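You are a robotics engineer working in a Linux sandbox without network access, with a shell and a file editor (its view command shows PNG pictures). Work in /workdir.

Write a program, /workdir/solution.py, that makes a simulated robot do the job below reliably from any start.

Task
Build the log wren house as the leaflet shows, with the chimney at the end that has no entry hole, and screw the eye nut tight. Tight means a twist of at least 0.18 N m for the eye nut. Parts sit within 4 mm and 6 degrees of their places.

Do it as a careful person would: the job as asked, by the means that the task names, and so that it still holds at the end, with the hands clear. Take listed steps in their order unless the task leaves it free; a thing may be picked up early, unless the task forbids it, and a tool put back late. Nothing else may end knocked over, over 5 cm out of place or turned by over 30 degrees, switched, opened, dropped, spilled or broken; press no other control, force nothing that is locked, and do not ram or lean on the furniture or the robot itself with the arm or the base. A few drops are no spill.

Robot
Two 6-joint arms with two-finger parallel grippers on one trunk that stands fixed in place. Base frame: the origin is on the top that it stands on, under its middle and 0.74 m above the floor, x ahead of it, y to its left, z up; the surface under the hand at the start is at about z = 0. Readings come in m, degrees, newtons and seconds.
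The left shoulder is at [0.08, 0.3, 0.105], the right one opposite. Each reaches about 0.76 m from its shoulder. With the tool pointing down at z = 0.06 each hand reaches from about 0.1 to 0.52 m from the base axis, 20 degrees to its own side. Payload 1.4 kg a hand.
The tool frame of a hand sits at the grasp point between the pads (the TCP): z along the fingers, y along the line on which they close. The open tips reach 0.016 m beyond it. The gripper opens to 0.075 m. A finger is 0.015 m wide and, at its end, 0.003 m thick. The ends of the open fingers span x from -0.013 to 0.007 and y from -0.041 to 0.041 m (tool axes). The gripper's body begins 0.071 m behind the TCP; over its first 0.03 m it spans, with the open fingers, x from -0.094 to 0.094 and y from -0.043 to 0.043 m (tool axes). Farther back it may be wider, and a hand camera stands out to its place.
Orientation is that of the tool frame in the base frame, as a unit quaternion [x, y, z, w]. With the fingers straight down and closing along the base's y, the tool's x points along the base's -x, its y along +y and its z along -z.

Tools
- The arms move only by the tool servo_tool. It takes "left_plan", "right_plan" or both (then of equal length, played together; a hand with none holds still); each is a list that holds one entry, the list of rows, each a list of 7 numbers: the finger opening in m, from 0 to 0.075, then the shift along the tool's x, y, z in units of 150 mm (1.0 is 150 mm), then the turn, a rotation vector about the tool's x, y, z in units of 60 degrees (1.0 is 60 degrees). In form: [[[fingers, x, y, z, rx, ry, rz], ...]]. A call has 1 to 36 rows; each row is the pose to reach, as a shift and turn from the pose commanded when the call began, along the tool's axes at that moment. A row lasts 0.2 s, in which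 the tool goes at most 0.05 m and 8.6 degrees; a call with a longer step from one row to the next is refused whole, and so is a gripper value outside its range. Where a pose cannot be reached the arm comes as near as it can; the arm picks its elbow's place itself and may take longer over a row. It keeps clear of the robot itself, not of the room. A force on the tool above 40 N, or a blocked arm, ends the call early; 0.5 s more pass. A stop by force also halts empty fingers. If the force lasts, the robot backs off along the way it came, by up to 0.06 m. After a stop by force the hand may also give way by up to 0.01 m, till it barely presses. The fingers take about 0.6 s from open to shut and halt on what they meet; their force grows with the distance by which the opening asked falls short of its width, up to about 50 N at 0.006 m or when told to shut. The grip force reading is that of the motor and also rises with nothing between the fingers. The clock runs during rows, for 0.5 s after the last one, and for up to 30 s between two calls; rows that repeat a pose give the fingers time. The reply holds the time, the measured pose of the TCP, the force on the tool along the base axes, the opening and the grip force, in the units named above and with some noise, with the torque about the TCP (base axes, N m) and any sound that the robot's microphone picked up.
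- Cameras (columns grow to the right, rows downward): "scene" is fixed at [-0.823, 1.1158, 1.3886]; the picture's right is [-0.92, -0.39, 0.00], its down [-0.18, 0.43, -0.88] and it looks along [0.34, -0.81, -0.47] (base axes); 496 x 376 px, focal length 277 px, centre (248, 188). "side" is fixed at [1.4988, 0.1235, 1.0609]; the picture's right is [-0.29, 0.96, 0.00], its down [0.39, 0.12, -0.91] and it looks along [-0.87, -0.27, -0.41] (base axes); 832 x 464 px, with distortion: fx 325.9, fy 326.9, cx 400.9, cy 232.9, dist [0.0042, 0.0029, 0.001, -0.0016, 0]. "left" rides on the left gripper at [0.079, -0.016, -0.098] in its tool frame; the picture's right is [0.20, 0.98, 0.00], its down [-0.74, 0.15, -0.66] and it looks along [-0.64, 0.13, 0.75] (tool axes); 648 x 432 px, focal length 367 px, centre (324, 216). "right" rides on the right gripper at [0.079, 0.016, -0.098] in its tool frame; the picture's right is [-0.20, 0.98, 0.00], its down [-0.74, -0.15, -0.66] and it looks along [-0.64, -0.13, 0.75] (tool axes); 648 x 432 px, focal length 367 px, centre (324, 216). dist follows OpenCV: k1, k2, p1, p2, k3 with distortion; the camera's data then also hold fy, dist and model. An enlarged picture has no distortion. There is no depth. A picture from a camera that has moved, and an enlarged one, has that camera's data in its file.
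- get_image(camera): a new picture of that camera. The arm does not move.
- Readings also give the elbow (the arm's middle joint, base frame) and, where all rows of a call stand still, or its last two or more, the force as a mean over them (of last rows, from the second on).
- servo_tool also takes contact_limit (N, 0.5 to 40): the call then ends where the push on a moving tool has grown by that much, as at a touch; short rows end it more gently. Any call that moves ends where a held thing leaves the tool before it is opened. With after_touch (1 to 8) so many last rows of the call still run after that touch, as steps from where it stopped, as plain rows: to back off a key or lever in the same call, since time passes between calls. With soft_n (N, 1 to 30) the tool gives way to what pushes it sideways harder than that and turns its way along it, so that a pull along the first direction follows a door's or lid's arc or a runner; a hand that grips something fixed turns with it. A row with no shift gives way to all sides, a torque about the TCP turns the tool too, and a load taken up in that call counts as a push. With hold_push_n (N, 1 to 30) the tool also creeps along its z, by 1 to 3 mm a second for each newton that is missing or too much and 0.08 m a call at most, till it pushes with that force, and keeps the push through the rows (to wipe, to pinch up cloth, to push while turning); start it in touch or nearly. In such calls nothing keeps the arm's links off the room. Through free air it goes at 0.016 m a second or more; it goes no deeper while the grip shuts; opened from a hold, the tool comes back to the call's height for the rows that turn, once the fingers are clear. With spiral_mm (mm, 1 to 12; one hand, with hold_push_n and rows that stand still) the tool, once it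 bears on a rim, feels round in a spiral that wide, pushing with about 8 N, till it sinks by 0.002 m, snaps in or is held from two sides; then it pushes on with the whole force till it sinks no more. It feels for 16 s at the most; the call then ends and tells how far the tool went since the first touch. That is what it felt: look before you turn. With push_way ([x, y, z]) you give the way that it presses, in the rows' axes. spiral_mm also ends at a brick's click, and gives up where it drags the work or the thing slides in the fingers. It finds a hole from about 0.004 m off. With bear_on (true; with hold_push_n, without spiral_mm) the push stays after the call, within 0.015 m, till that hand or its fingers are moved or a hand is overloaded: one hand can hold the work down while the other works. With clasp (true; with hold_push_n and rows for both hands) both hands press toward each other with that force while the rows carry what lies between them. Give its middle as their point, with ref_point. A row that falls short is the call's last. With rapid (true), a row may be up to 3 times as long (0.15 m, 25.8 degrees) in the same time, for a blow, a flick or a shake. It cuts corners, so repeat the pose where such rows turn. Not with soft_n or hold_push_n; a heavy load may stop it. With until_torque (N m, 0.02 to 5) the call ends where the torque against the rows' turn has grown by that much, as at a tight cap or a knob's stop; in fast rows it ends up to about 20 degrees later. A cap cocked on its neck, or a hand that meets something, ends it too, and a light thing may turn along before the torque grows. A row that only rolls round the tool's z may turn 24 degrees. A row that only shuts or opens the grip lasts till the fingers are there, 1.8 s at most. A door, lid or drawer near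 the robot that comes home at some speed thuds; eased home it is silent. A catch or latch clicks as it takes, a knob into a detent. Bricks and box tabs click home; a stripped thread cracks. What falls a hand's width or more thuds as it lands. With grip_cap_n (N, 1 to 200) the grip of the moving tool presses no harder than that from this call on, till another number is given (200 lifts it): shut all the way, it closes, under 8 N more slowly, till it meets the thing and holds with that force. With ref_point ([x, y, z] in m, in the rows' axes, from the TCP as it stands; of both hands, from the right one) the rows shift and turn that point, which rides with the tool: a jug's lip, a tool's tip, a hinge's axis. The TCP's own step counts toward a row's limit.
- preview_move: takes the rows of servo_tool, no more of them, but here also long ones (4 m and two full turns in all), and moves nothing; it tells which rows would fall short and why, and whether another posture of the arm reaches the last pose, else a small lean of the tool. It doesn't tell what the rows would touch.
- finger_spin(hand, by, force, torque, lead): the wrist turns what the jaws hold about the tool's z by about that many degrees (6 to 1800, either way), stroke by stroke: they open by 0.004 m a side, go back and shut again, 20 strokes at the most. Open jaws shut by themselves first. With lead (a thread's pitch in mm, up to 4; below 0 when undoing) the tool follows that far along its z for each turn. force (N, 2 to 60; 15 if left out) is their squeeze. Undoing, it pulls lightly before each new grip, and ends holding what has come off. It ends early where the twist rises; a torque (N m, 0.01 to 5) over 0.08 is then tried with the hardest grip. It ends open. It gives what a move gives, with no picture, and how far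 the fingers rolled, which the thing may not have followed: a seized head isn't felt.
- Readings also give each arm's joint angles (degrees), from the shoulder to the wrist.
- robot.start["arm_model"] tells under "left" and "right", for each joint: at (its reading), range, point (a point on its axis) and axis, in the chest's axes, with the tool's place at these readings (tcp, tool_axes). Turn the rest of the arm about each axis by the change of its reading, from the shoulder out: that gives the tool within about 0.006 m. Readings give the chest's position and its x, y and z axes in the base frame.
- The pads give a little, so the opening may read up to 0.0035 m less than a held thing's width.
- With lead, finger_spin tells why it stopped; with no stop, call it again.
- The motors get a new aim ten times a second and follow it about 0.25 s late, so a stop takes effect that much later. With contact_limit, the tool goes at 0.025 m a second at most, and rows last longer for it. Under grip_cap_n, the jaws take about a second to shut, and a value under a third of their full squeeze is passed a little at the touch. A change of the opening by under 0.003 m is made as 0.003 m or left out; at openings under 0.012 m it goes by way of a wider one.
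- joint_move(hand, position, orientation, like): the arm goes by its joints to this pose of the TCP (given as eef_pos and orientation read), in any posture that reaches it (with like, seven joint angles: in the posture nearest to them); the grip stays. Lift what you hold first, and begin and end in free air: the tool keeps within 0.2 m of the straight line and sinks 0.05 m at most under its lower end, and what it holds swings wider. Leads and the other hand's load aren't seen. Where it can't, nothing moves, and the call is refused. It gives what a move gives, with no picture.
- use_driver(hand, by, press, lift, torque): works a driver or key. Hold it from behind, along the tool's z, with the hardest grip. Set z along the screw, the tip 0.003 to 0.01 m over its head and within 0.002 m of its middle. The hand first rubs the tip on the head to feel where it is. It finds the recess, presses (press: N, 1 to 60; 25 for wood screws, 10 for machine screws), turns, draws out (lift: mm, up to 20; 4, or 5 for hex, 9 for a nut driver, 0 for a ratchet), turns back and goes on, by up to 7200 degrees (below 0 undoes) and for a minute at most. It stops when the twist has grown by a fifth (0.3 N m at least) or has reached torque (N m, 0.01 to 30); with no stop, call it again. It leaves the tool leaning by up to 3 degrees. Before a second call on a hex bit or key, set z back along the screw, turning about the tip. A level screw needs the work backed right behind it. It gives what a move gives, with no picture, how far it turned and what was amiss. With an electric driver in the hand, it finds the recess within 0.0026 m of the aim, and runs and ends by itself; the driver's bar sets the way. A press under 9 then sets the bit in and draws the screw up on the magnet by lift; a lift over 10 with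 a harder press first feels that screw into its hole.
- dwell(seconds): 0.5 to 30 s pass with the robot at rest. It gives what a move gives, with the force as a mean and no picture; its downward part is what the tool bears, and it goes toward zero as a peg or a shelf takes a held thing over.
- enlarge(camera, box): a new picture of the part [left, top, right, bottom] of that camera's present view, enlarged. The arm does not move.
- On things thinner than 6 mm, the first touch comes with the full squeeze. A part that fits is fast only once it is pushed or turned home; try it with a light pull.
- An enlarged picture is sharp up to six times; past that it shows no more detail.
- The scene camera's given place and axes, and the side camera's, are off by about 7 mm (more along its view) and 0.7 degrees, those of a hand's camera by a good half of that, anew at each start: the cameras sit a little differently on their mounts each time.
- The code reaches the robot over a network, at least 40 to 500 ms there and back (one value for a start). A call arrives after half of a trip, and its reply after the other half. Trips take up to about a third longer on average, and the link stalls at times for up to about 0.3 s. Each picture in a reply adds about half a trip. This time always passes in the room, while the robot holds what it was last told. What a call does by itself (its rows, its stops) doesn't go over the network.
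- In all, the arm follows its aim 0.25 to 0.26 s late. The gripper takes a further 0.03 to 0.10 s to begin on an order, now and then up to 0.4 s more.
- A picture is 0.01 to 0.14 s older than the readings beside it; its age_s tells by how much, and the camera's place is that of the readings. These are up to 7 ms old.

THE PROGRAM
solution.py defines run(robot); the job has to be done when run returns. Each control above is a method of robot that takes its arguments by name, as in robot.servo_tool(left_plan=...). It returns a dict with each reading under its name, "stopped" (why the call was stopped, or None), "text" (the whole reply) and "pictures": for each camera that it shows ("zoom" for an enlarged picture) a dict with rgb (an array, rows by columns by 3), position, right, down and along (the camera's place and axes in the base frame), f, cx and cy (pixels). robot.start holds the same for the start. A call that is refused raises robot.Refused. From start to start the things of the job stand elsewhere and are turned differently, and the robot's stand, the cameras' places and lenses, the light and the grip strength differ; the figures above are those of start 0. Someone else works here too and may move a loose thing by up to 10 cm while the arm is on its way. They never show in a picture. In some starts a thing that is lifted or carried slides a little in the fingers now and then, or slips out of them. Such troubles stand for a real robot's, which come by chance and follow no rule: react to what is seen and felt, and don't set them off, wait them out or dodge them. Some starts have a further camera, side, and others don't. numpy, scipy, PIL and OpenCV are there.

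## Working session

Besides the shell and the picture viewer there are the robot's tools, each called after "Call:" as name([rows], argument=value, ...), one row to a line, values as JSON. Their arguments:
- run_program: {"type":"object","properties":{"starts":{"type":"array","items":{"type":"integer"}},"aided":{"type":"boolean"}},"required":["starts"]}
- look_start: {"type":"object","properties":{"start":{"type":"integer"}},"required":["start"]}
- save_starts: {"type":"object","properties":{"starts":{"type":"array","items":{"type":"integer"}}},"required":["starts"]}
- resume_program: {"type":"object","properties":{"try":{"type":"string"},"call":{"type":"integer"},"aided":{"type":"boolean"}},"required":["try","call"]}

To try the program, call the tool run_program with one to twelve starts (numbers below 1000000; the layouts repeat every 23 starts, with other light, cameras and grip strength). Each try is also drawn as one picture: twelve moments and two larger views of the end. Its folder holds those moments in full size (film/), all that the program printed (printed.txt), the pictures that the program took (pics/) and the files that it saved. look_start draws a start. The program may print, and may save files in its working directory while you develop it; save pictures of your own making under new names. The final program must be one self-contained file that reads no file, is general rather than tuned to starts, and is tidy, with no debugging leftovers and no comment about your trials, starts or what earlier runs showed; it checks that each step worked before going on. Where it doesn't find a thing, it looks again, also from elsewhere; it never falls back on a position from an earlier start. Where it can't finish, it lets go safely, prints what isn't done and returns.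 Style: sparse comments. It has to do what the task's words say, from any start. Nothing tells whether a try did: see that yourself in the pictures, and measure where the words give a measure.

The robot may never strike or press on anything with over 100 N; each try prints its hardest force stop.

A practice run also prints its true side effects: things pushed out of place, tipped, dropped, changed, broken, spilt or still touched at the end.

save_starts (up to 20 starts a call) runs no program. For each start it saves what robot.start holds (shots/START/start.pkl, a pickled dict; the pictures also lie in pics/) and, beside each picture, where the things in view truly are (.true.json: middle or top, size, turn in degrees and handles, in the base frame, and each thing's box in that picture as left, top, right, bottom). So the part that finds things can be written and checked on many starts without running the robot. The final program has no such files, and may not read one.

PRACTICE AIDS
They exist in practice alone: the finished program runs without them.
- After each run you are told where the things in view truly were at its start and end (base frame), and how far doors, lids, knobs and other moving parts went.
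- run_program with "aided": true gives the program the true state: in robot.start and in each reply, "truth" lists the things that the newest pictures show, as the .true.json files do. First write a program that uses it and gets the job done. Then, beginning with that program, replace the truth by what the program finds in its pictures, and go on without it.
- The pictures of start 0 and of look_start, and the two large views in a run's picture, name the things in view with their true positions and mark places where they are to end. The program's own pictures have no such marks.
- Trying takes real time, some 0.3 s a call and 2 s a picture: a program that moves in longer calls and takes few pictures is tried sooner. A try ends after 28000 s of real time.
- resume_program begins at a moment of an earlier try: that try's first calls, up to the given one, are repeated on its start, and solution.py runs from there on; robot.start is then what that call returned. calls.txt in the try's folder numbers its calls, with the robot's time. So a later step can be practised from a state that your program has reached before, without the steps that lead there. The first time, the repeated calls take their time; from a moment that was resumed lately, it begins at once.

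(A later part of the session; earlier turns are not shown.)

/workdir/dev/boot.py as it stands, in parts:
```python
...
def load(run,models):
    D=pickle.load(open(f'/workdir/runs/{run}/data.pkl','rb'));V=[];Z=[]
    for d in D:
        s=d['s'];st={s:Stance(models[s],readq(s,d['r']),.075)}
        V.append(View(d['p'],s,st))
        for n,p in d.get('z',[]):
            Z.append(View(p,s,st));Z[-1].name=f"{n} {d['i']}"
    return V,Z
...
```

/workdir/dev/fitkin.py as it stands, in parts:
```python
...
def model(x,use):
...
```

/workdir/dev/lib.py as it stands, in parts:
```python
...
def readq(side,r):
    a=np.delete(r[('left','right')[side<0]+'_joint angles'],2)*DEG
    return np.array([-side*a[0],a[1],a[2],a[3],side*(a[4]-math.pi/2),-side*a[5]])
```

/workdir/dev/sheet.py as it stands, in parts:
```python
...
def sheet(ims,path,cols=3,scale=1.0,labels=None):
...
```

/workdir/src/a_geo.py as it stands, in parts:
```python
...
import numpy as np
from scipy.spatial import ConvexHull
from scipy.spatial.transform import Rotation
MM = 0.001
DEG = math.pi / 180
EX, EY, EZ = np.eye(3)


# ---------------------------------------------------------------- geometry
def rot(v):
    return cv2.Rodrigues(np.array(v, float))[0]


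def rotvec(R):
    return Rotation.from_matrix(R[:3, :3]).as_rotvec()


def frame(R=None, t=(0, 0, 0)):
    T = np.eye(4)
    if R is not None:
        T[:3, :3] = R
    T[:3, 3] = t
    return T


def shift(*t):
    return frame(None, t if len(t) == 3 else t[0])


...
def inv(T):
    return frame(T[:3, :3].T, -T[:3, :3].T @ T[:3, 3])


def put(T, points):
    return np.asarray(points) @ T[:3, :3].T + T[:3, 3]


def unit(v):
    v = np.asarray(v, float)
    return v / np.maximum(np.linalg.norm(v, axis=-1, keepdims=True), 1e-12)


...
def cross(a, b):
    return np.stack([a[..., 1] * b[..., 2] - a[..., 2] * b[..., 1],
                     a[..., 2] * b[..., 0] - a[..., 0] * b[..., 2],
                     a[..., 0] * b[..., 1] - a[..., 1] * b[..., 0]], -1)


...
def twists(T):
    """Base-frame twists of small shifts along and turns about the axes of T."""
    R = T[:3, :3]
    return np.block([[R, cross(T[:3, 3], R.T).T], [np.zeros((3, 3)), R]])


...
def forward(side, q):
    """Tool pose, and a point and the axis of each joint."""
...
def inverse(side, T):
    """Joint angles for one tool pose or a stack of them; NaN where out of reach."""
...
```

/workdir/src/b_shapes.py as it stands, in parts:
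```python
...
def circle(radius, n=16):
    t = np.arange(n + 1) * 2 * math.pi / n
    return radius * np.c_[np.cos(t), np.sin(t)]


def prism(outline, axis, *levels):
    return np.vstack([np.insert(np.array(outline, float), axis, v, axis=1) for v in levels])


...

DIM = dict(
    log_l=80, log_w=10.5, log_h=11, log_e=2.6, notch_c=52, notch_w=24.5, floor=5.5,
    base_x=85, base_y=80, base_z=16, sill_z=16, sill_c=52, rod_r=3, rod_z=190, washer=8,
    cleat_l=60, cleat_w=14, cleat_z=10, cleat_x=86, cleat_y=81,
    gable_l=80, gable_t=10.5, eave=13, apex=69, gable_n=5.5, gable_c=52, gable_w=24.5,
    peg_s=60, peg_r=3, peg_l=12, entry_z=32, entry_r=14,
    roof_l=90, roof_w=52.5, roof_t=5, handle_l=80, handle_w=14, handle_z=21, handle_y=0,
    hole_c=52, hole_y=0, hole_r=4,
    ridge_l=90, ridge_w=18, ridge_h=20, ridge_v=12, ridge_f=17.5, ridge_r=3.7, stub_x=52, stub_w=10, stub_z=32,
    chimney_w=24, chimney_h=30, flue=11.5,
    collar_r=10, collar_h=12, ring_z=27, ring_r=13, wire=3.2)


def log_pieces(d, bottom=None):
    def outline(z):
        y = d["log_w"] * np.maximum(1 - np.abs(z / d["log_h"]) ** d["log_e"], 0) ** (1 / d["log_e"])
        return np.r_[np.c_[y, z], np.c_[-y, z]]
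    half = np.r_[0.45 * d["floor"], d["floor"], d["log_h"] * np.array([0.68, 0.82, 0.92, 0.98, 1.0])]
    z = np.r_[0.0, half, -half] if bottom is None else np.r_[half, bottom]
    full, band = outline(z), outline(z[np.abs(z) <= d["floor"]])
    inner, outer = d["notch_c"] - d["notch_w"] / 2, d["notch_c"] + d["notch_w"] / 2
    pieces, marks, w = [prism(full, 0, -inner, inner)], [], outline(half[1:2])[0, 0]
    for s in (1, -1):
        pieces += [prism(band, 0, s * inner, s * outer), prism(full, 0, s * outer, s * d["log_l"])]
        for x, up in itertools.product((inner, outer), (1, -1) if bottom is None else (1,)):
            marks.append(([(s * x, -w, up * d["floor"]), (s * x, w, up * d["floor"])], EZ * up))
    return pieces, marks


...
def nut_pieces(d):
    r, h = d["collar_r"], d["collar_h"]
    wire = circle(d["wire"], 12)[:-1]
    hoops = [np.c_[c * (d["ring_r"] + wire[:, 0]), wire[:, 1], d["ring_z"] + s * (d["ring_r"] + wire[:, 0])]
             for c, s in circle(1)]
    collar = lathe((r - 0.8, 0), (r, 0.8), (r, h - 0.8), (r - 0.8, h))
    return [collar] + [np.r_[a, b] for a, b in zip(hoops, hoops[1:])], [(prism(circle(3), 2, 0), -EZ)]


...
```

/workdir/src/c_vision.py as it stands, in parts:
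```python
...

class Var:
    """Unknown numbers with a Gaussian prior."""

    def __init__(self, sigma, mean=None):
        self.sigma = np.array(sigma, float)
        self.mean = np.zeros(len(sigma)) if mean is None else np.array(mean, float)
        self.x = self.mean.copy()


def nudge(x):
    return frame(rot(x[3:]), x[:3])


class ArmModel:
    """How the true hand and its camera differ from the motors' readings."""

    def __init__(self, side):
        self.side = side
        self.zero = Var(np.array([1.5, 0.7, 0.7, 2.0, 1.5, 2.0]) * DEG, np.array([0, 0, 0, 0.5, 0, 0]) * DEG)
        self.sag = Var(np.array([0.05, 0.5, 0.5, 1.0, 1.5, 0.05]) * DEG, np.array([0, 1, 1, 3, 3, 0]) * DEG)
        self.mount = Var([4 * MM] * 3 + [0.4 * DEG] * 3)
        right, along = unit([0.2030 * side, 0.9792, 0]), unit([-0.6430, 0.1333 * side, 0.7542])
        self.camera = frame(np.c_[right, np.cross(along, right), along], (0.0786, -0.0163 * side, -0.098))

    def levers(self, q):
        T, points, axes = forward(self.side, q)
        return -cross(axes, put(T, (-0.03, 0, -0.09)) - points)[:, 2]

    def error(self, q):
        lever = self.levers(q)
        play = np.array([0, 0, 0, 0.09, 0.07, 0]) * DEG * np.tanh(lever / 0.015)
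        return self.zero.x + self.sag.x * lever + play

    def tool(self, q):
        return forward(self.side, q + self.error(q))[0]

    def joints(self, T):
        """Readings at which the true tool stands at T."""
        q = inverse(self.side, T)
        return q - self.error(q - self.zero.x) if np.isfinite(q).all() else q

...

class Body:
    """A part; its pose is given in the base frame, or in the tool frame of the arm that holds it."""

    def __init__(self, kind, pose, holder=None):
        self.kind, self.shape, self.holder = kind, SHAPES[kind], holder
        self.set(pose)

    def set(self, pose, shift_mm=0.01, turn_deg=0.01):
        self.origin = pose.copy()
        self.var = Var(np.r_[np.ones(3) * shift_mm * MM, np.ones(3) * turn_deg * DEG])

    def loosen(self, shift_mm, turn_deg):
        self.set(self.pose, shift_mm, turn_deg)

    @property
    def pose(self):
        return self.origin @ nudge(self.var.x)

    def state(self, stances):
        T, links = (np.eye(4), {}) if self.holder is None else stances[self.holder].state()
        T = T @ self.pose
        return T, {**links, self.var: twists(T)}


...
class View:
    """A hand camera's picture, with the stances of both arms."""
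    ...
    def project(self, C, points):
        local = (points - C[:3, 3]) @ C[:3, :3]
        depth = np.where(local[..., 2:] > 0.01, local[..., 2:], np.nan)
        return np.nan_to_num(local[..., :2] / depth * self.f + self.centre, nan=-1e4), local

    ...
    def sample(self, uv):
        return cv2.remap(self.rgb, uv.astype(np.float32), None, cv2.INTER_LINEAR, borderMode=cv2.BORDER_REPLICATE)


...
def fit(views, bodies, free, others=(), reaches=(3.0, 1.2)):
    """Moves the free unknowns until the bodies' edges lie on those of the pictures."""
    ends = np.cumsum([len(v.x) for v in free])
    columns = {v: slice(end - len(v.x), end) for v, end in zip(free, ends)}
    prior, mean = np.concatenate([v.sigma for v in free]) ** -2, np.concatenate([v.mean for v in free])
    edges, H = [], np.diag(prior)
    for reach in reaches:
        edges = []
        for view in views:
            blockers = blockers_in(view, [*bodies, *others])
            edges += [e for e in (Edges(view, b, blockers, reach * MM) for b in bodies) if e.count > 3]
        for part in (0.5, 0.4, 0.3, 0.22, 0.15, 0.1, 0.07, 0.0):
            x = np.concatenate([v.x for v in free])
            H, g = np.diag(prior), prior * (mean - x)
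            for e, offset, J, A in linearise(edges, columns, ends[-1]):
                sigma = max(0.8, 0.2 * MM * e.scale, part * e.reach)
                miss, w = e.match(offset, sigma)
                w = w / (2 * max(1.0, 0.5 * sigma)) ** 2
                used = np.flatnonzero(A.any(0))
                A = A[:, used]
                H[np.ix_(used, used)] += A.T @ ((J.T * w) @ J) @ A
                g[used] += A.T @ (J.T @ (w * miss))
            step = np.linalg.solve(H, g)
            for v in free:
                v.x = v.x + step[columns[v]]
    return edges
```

View /workdir/v/a.png

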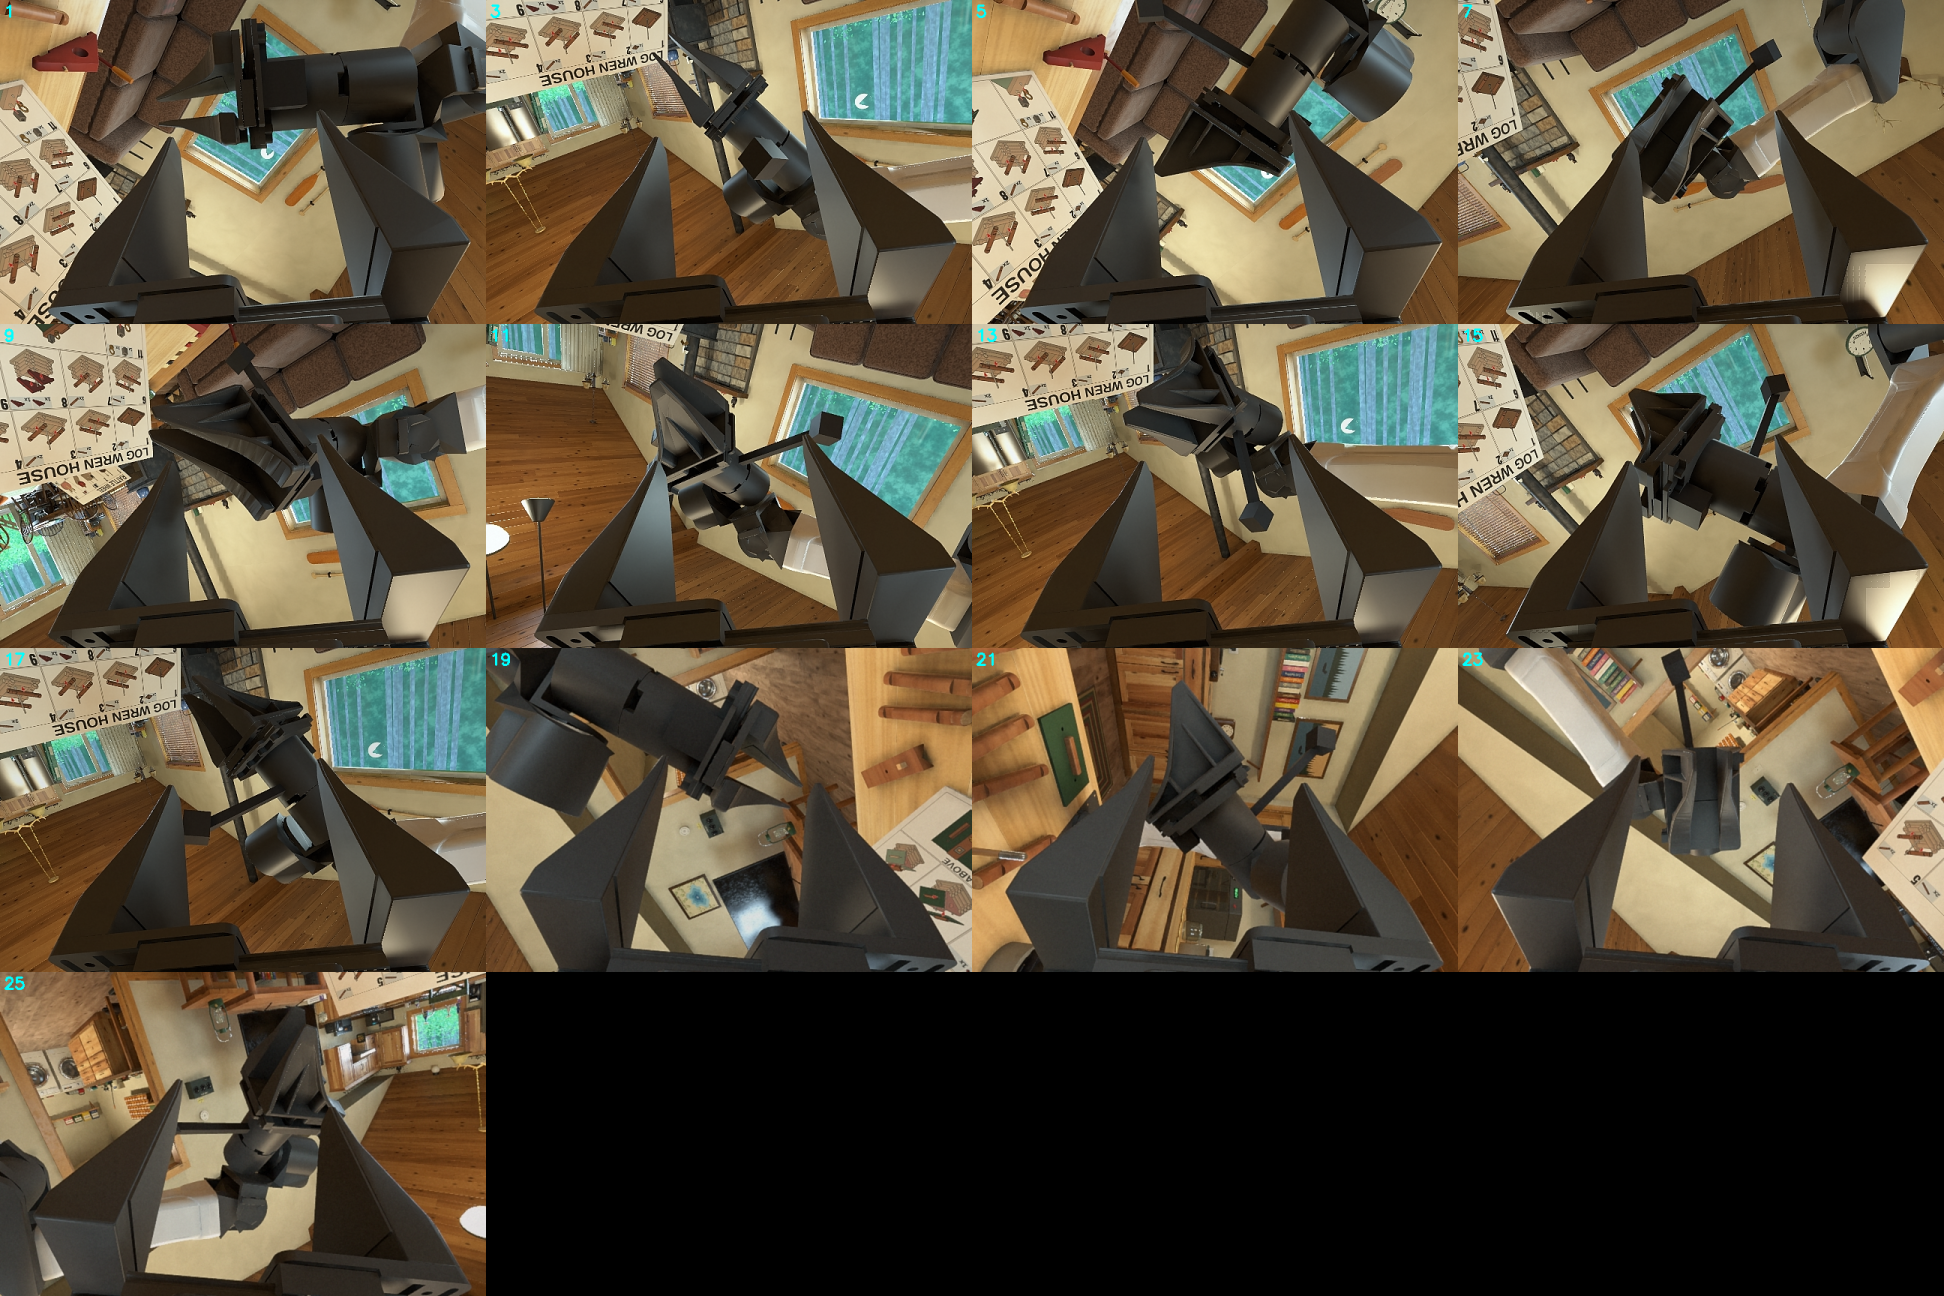

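View /workdir/v/b.png

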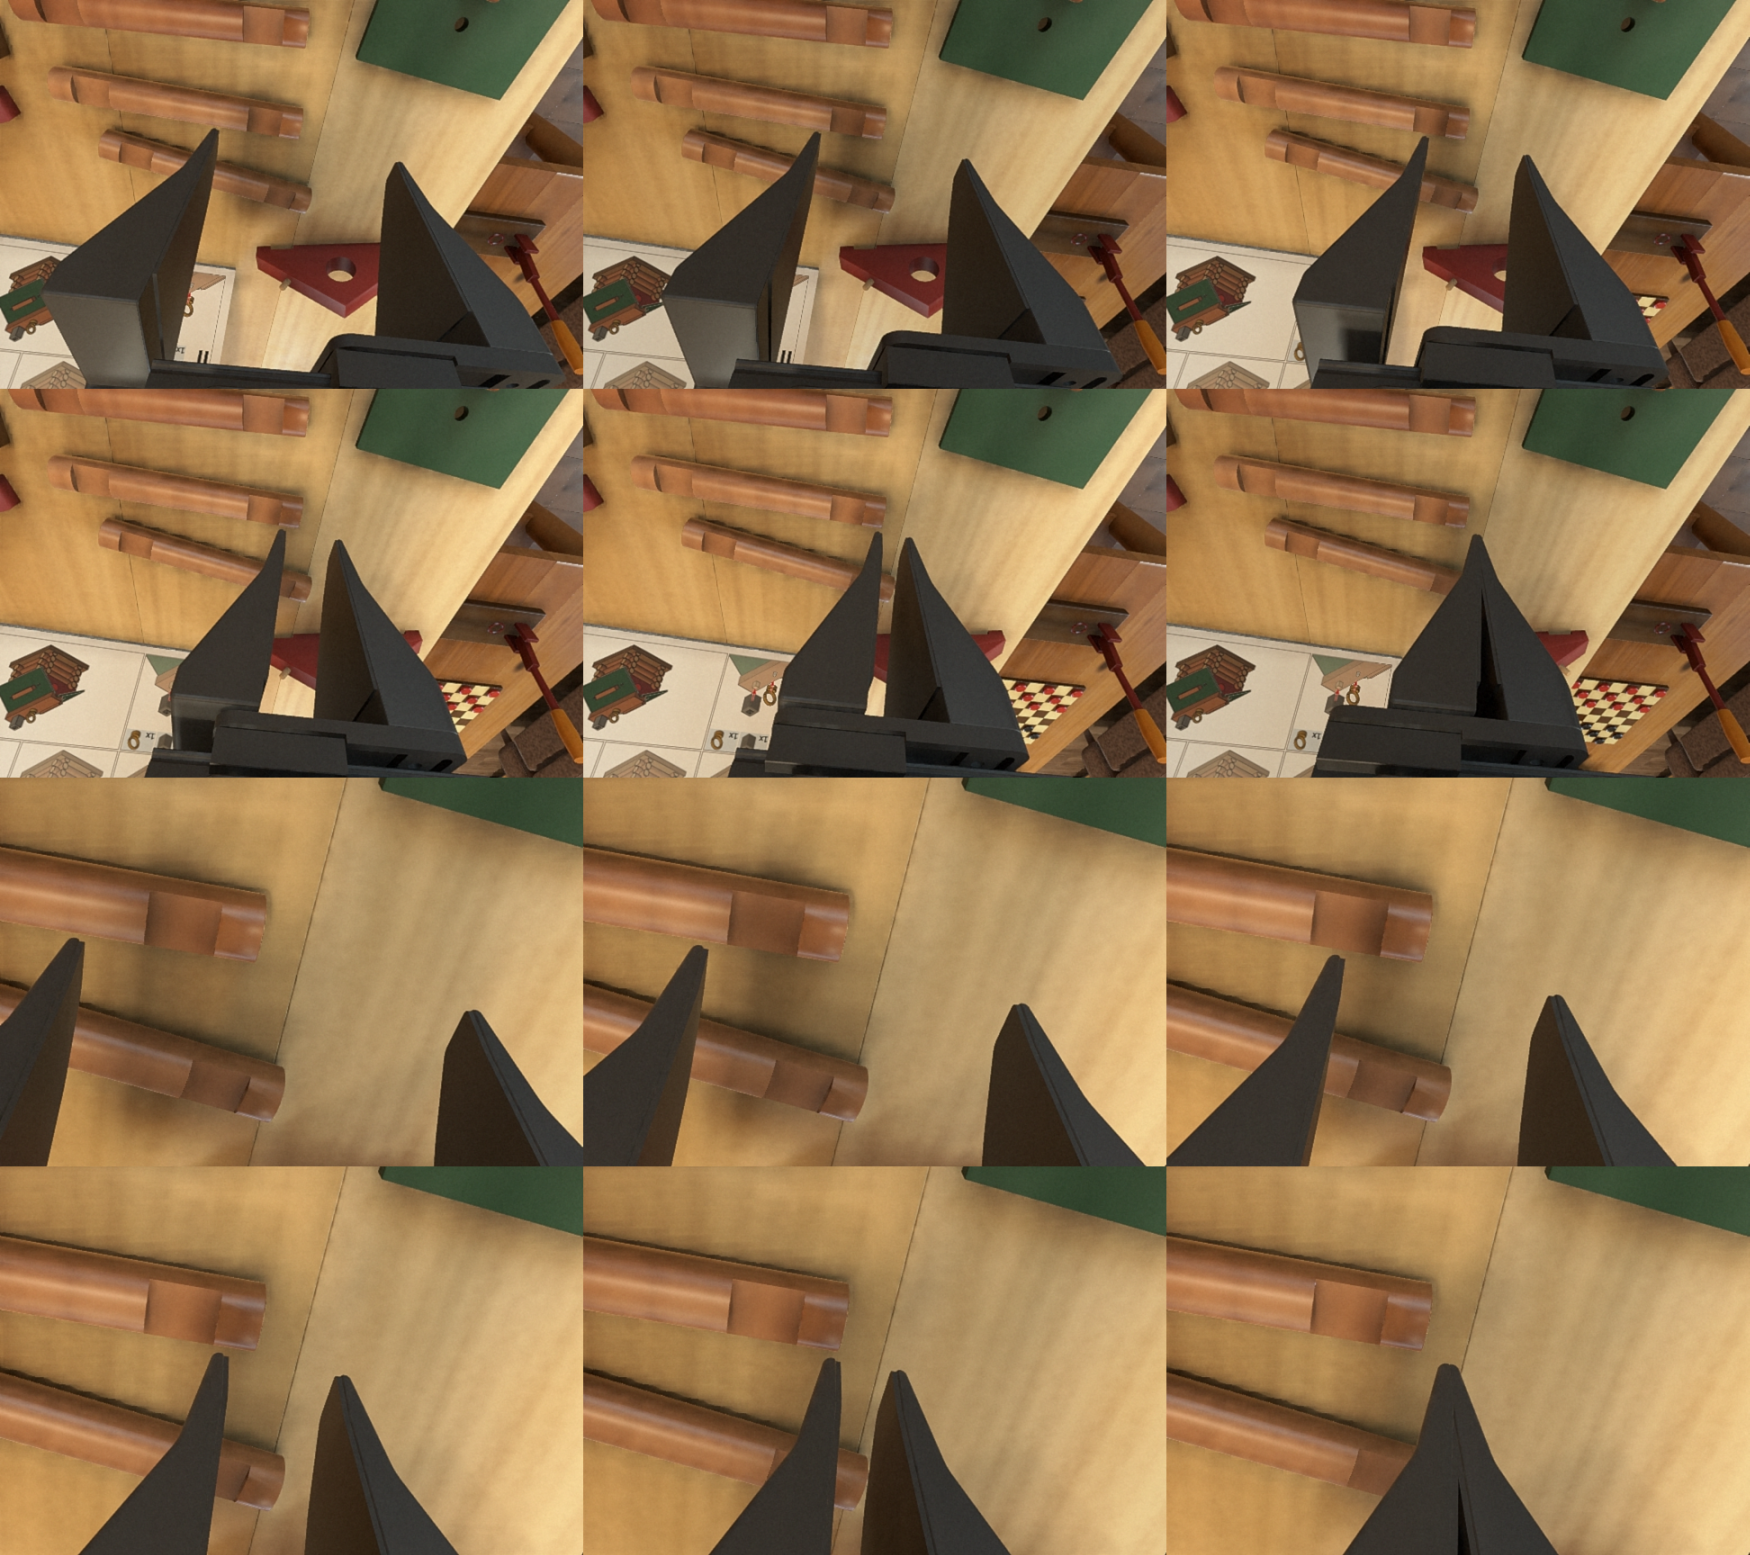

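```bash
cd /workdir; python3 - <<'E'
import re
s=open('src/c_vision.py').read()
a=s.index('class Var:');b=s.index('class Body:')
new='''class Var:
    """Unknown numbers with a Gaussian prior."""

    def __init__(self, sigma, mean=None):
        self.info = np.diag(np.array(sigma, float) ** -2)
        self.mean = np.zeros(len(sigma)) if mean is None else np.array(mean, float)
        self.x = self.mean.copy()


def nudge(x):
    return frame(rot(x[3:]), x[:3])


class ArmModel:
    """How the true hand and its camera differ from the readings: joint zeros, sag, foot and mount."""
    UNITS = np.r_[[DEG] * 12, [MM] * 3, [DEG] * 3, [MM] * 3, [DEG] * 3]
    USUAL = np.r_[0, 0.5, 0, 1, 0, 0, 0, 1.1, 0.7, 2.6, 2.7, 0, 7, 0, -1, 0, -1, 0, np.zeros(6)]
    SPREAD = np.r_[0.8, 0.7, 0.5, 2, 1.7, 3.5, 0.01, 0.4, 0.4, 0.8, 0.8, 0.01, 12, 8, 2, 0.3, 0.5, 0.01,
                   4, 4, 4, 0.3, 0.3, 0.3]

    def __init__(self, side):
        self.side, self.foot = side, shift(0.06, 0.3 * side, 0)
        right, along = unit([0.2030 * side, 0.9792, 0]), unit([-0.6430, 0.1333 * side, 0.7542])
        self.camera = frame(np.c_[right, np.cross(along, right), along], (0.0786, -0.0163 * side, -0.098))
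        self.var = Var(self.SPREAD * self.UNITS, self.USUAL * self.UNITS)
        # With the fingers down, the grasp point is read to within a few millimetres.
        for x, y in ((0.25, 0.1), (0.42, 0.1), (0.25, 0.4), (0.42, 0.4)):
            T = frame(DOWN, (x, y * side, 0.06))
            J = Stance(self, inverse(side, T), 0).state()[1][self.var]
            J = (J[:3] + np.cross(J[3:].T, T[:3, 3]).T) / (np.array([[4], [7], [2.5]]) * MM)
            self.var.info += J.T @ J

    def bend(self, q):
        """Each joint's lever under the hand's weight, and its error."""
        T, points, axes = forward(self.side, q)
        lever = -cross(axes, put(T, (-0.03, 0, -0.09)) - points)[:, 2]
        return lever, np.array([0, 0, 0, 0.1, 0.09, 0]) * DEG * np.tanh(lever / 0.013)

    def stand(self):
        return self.foot @ nudge(self.var.x[12:18]) @ inv(self.foot)

    def error(self, q):
        lever, play = self.bend(q)
        return self.var.x[:6] + self.var.x[6:12] * lever + play

    def tool(self, q):
        return self.stand() @ forward(self.side, q + self.error(q))[0]

    def joints(self, T):
        """Readings at which the true tool stands at T."""
        q = inverse(self.side, inv(self.stand()) @ T)
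        return q - self.error(q - self.var.x[:6]) if np.isfinite(q).all() else q

    def eye(self):
        return self.camera @ nudge(self.var.x[18:])


class Stance:
    """One arm at rest at given readings."""

    def __init__(self, model, q, opening, slack=0.1):
        self.model, self.q, self.opening = model, q, opening
        self.slack = Var(np.array([1, 0.7, 0.7, 1, 1, 1]) * slack * DEG)
        self.lever, self.play = model.bend(q)

    def chain(self):
        x, B = self.model.var.x, self.model.stand()
        T, points, axes = forward(self.model.side, self.q + x[:6] + x[6:12] * self.lever + self.play + self.slack.x)
        return B @ T, put(B, points), axes @ B[:3, :3].T

    def state(self):
        T, points, axes = self.chain()
        J = np.r_[cross(points, axes).T, axes.T]
        return T, {self.model.var: np.c_[J, J * self.lever, twists(self.model.foot), np.zeros((6, 6))], self.slack: J}

    def camera(self):
        T, links = self.state()
        T = T @ self.model.eye()
        links[self.model.var][:, 18:] = twists(T)
        return T, links


'''
s=s[:a]+new+s[b:]
s=s.replace('''    prior, mean = np.concatenate([v.sigma for v in free]) ** -2, np.concatenate([v.mean for v in free])
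    edges, H = [], np.diag(prior)
''','''    prior, mean = block_diag(*[v.info for v in free]), np.concatenate([v.mean for v in free])
    edges = []
''').replace("H, g = np.diag(prior), prior * (mean - x)","H, g = prior.copy(), prior @ (mean - x)")
open('src/c_vision.py','w').write(s)
s=open('src/a_geo.py').read()
s=s.replace("from scipy.spatial import ConvexHull","from scipy.linalg import block_diag\nfrom scipy.spatial import ConvexHull").replace("EX, EY, EZ = np.eye(3)\n","EX, EY, EZ = np.eye(3)\nDOWN = np.diag([-1.0, 1.0, -1.0])\n")
open('src/a_geo.py','w').write(s)
s=open('src/b_shapes.py').read()
a=s.index('DIM = dict(');b=s.index('def log_pieces')
s=s[:a]+'''DIM = dict(
    log_l=80, log_w=10.35, log_h=10.55, log_e=2.42, notch_c=55, notch_w=22.5, floor=5.35,
    base_x=84.65, base_y=84.55, base_z=14.9, sill_z=16.2, sill_c=55, rod_r=2.8, rod_z=180, washer=8,
    cleat_l=59.4, cleat_w=13.7, cleat_z=7.5, cleat_x=85.9, cleat_y=85.9,
    gable_l=79.6, gable_t=10.25, eave=12.4, apex=68.25, gable_n=5.5, gable_c=55, gable_w=22.5,
    peg_s=59.2, peg_r=3.05, peg_l=11.2, entry_z=30.7, entry_r=13.9,
    roof_l=90, roof_w=52.55, roof_t=5.6, handle_l=79.4, handle_w=13.5, handle_z=21.5, handle_y=0,
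    hole_c=55.1, hole_y=0, hole_r=3.9,
    ridge_l=92.7, ridge_w=20.6, ridge_h=19.1, ridge_v=12.6, ridge_f=18.3, ridge_r=3.7, stub_x=58, stub_w=9.7,
    stub_z=31, chimney_w=24.3, chimney_h=33.3, flue=11.2,
    collar_r=10.5, collar_h=10.9, ring_z=26.45, ring_r=13.45, wire=3.1)


'''+s[b:]
s=s.replace("prism(circle(3), 2, 0), -EZ","prism(circle(3.3), 2, 0), -EZ")
open('src/b_shapes.py','w').write(s)
E
cd dev; cat > cal.py <<'E'
from truecam import *
def calibrate(run):
    S=pickle.load(open(f'/workdir/runs/{run}/sfm.pkl','rb'));Cs=pickle.load(open(f'/workdir/runs/{run}/cams.pkl','rb'))
    models={1:ArmModel(1),-1:ArmModel(-1)};V,_=load(run,models)
    for s,m in models.items():
        I=[i for i in range(92) if V[i].side==s and S['cnt'][i]>60];Lp=np.linalg.cholesky(m.var.info).T
        def f(y):
            m.var.x=y*m.UNITS;r=[]
            for i in I:
                C=V[i].camera()[0];r+=[(Cs[i][:3,3]-C[:3,3])*2e3,rotvec(Cs[i][:3,:3]@C[:3,:3].T)/DEG*10]
            return np.concatenate(r+[Lp@(m.var.x-m.var.mean)])
        r=least_squares(f,m.USUAL,loss='soft_l1',f_scale=2);f(r.x);print(s,r.fun[:-24].std().round(2),(r.fun[-24:]**2).sum().round(1),r.x)
    return models
def models_of(start):
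    models={1:ArmModel(1),-1:ArmModel(-1)}
    for s,x in pickle.load(open(f'/workdir/dev/cal{start}.pkl','rb')).items():models[s].var.x=x
    return models
if __name__=='__main__':
    for st in(1,2,6):pickle.dump({s:m.var.x for s,m in calibrate(f'005_start{st}').items()},open(f'cal{st}.pkl','wb'))
    D=pickle.load(open(f'/workdir/runs/005_start1/data.pkl','rb'))
    for s in(1,-1):
        m=ArmModel(s);h=('left','right')[s<0];A=[];b=[];R=[]
        for d in D:
            if d['s']!=s:continue
            p=d['p'];r=d['r'];Rc=Rotation.from_matrix(np.c_[p['right'],p['down'],p['along']]).as_matrix();Rt=forward(s,readq(s,r))[0][:3,:3]
            R.append(rotvec(m.camera[:3,:3].T@Rt.T@Rc)/DEG);A.append(np.c_[Rc@m.camera[:3,:3].T,np.eye(3)]);b.append(p['position']-r[h+'_eef_pos'])
        x,res=np.linalg.lstsq(np.vstack(A),np.concatenate(b),rcond=None)[:2];print(x*1e3,np.sqrt(res/len(b)/3)*1e3,np.mean(R,0),np.std(R,0))
E
OMP_NUM_THREADS=1 python3 cal.py
```

```text
1 1.16 8.7 [-0.13  0.57  0.1   2.13  0.35  2.18 -0.    0.49  0.77  2.82  3.61  0.   11.9  -1.65 -1.66 -0.08 -0.92 -0.   -6.24  1.55 -2.04 -0.03 -0.13 -0.  ]
-1 0.99 12.0 [-0.03  0.06  0.14  0.43 -0.77 -4.56  0.    0.92  0.62  2.55  4.32  0.    4.89  5.46 -0.91  0.18 -0.68 -0.   -1.16  1.65 -5.9   0.28  0.08  0.04]
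1 1.03 8.7 [ 0.61  0.48  0.46  2.5  -0.45 -1.07  0.    0.8   0.83  3.25  3.53 -0.   14.75 -1.85 -1.34 -0.24 -1.07  0.   -0.58 -0.33 -2.37 -0.05  0.01  0.01]
-1 1.11 9.9 [-0.45 -0.09 -0.13 -0.29  1.58  0.51 -0.    1.07  0.66  2.64  3.81  0.   -0.33 -1.7  -1.47  0.03 -0.57 -0.   -2.21 -4.54 -2.02  0.04  0.08  0.11]
1 1.32 16.3 [ 0.01  1.48 -0.02  1.35  0.98 -5.28 -0.    0.05  0.66  3.44  3.04 -0.    8.12  1.12 -0.17 -0.05 -1.37 -0.    0.11  1.64 -2.76  0.15  0.23  0.15]
-1 0.97 14.4 [-0.11 -0.22  0.4   0.77 -0.09 -2.71 -0.    1.06  0.77  3.19  4.75  0.    6.79  2.57 -0.43 -0.   -0.6  -0.   -0.71  1.24  6.37  0.27 -0.04 -0.04]
[ 78.62 -16.31 -97.9   -0.24  -0.    -0.96] [0.15] [-0.04 -0.01 -0.01] [0.06 0.09 0.04]
[ 78.58  16.34 -97.95  -1.11   0.54  -0.84] [0.16] [-0.01  0.05 -0.04] [0.06 0.08 0.06]
```

```bash
cd /workdir/dev; cat > t8.py <<'E'
from cal import *
M=models_of(1);O,G=pickle.load(open('/workdir/runs/008_start1/grip.pkl','rb'));H={1:'left',-1:'right'}
def mkview(g):return View(g['p'],g['s'],{s:Stance(M[s],readq(s,g['r']),g['r'][H[s]+'_grip_width']) for s in(1,-1)})
def rect(v,origin,a,b,ra,rb,k=4):
    T=v.stances[-v.side].state()[0];A,Bb=np.meshgrid(np.arange(ra[0]*k,ra[1]*k)/k,np.arange(rb[0]*k,rb[1]*k)/k)
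    P=(np.array(origin)+A[...,None]*a+Bb[...,None]*b)*MM;im=v.sample(v.project(v.camera()[0],put(T,P))[0]);im=(255*(im/255)**.5).astype(np.uint8)
    for t in range(-300,300,20):
        cv2.line(im,((t-ra[0])*k,0),((t-ra[0])*k,9999),(0,255,0),1);cv2.line(im,(0,(t-rb[0])*k),(9999,(t-rb[0])*k),(0,255,0),1)
        cv2.putText(im,str(t),((t-ra[0])*k+2,12),0,.4,(255,255,0));cv2.putText(im,str(t),(2,(t-rb[0])*k-2),0,.4,(255,255,0))
    print(put(inv(T),v.camera()[0][:3,3])*1e3)
    return im
if __name__=='__main__':
  V=[mkview(g) for g in G]
  sheet([rect(V[5],(0,-10,0),EX,EZ,(-110,120),(-170,30)),rect(V[21],(0,-10,0),EX,EZ,(-110,120),(-170,30)),rect(V[0],(0,0,0),EY,EZ,(-115,115),(-170,30)),rect(V[3],(0,0,0),EY,EZ,(-115,115),(-170,30))],'/workdir/v/a.png',2)
E
python3 t8.py
```

```text
[ -29.93 -272.05  -76.87]
[ -22.59 -265.91  -40.49]
[-269.18   30.21  -70.09]
[277.89 -15.57 -60.44]
```

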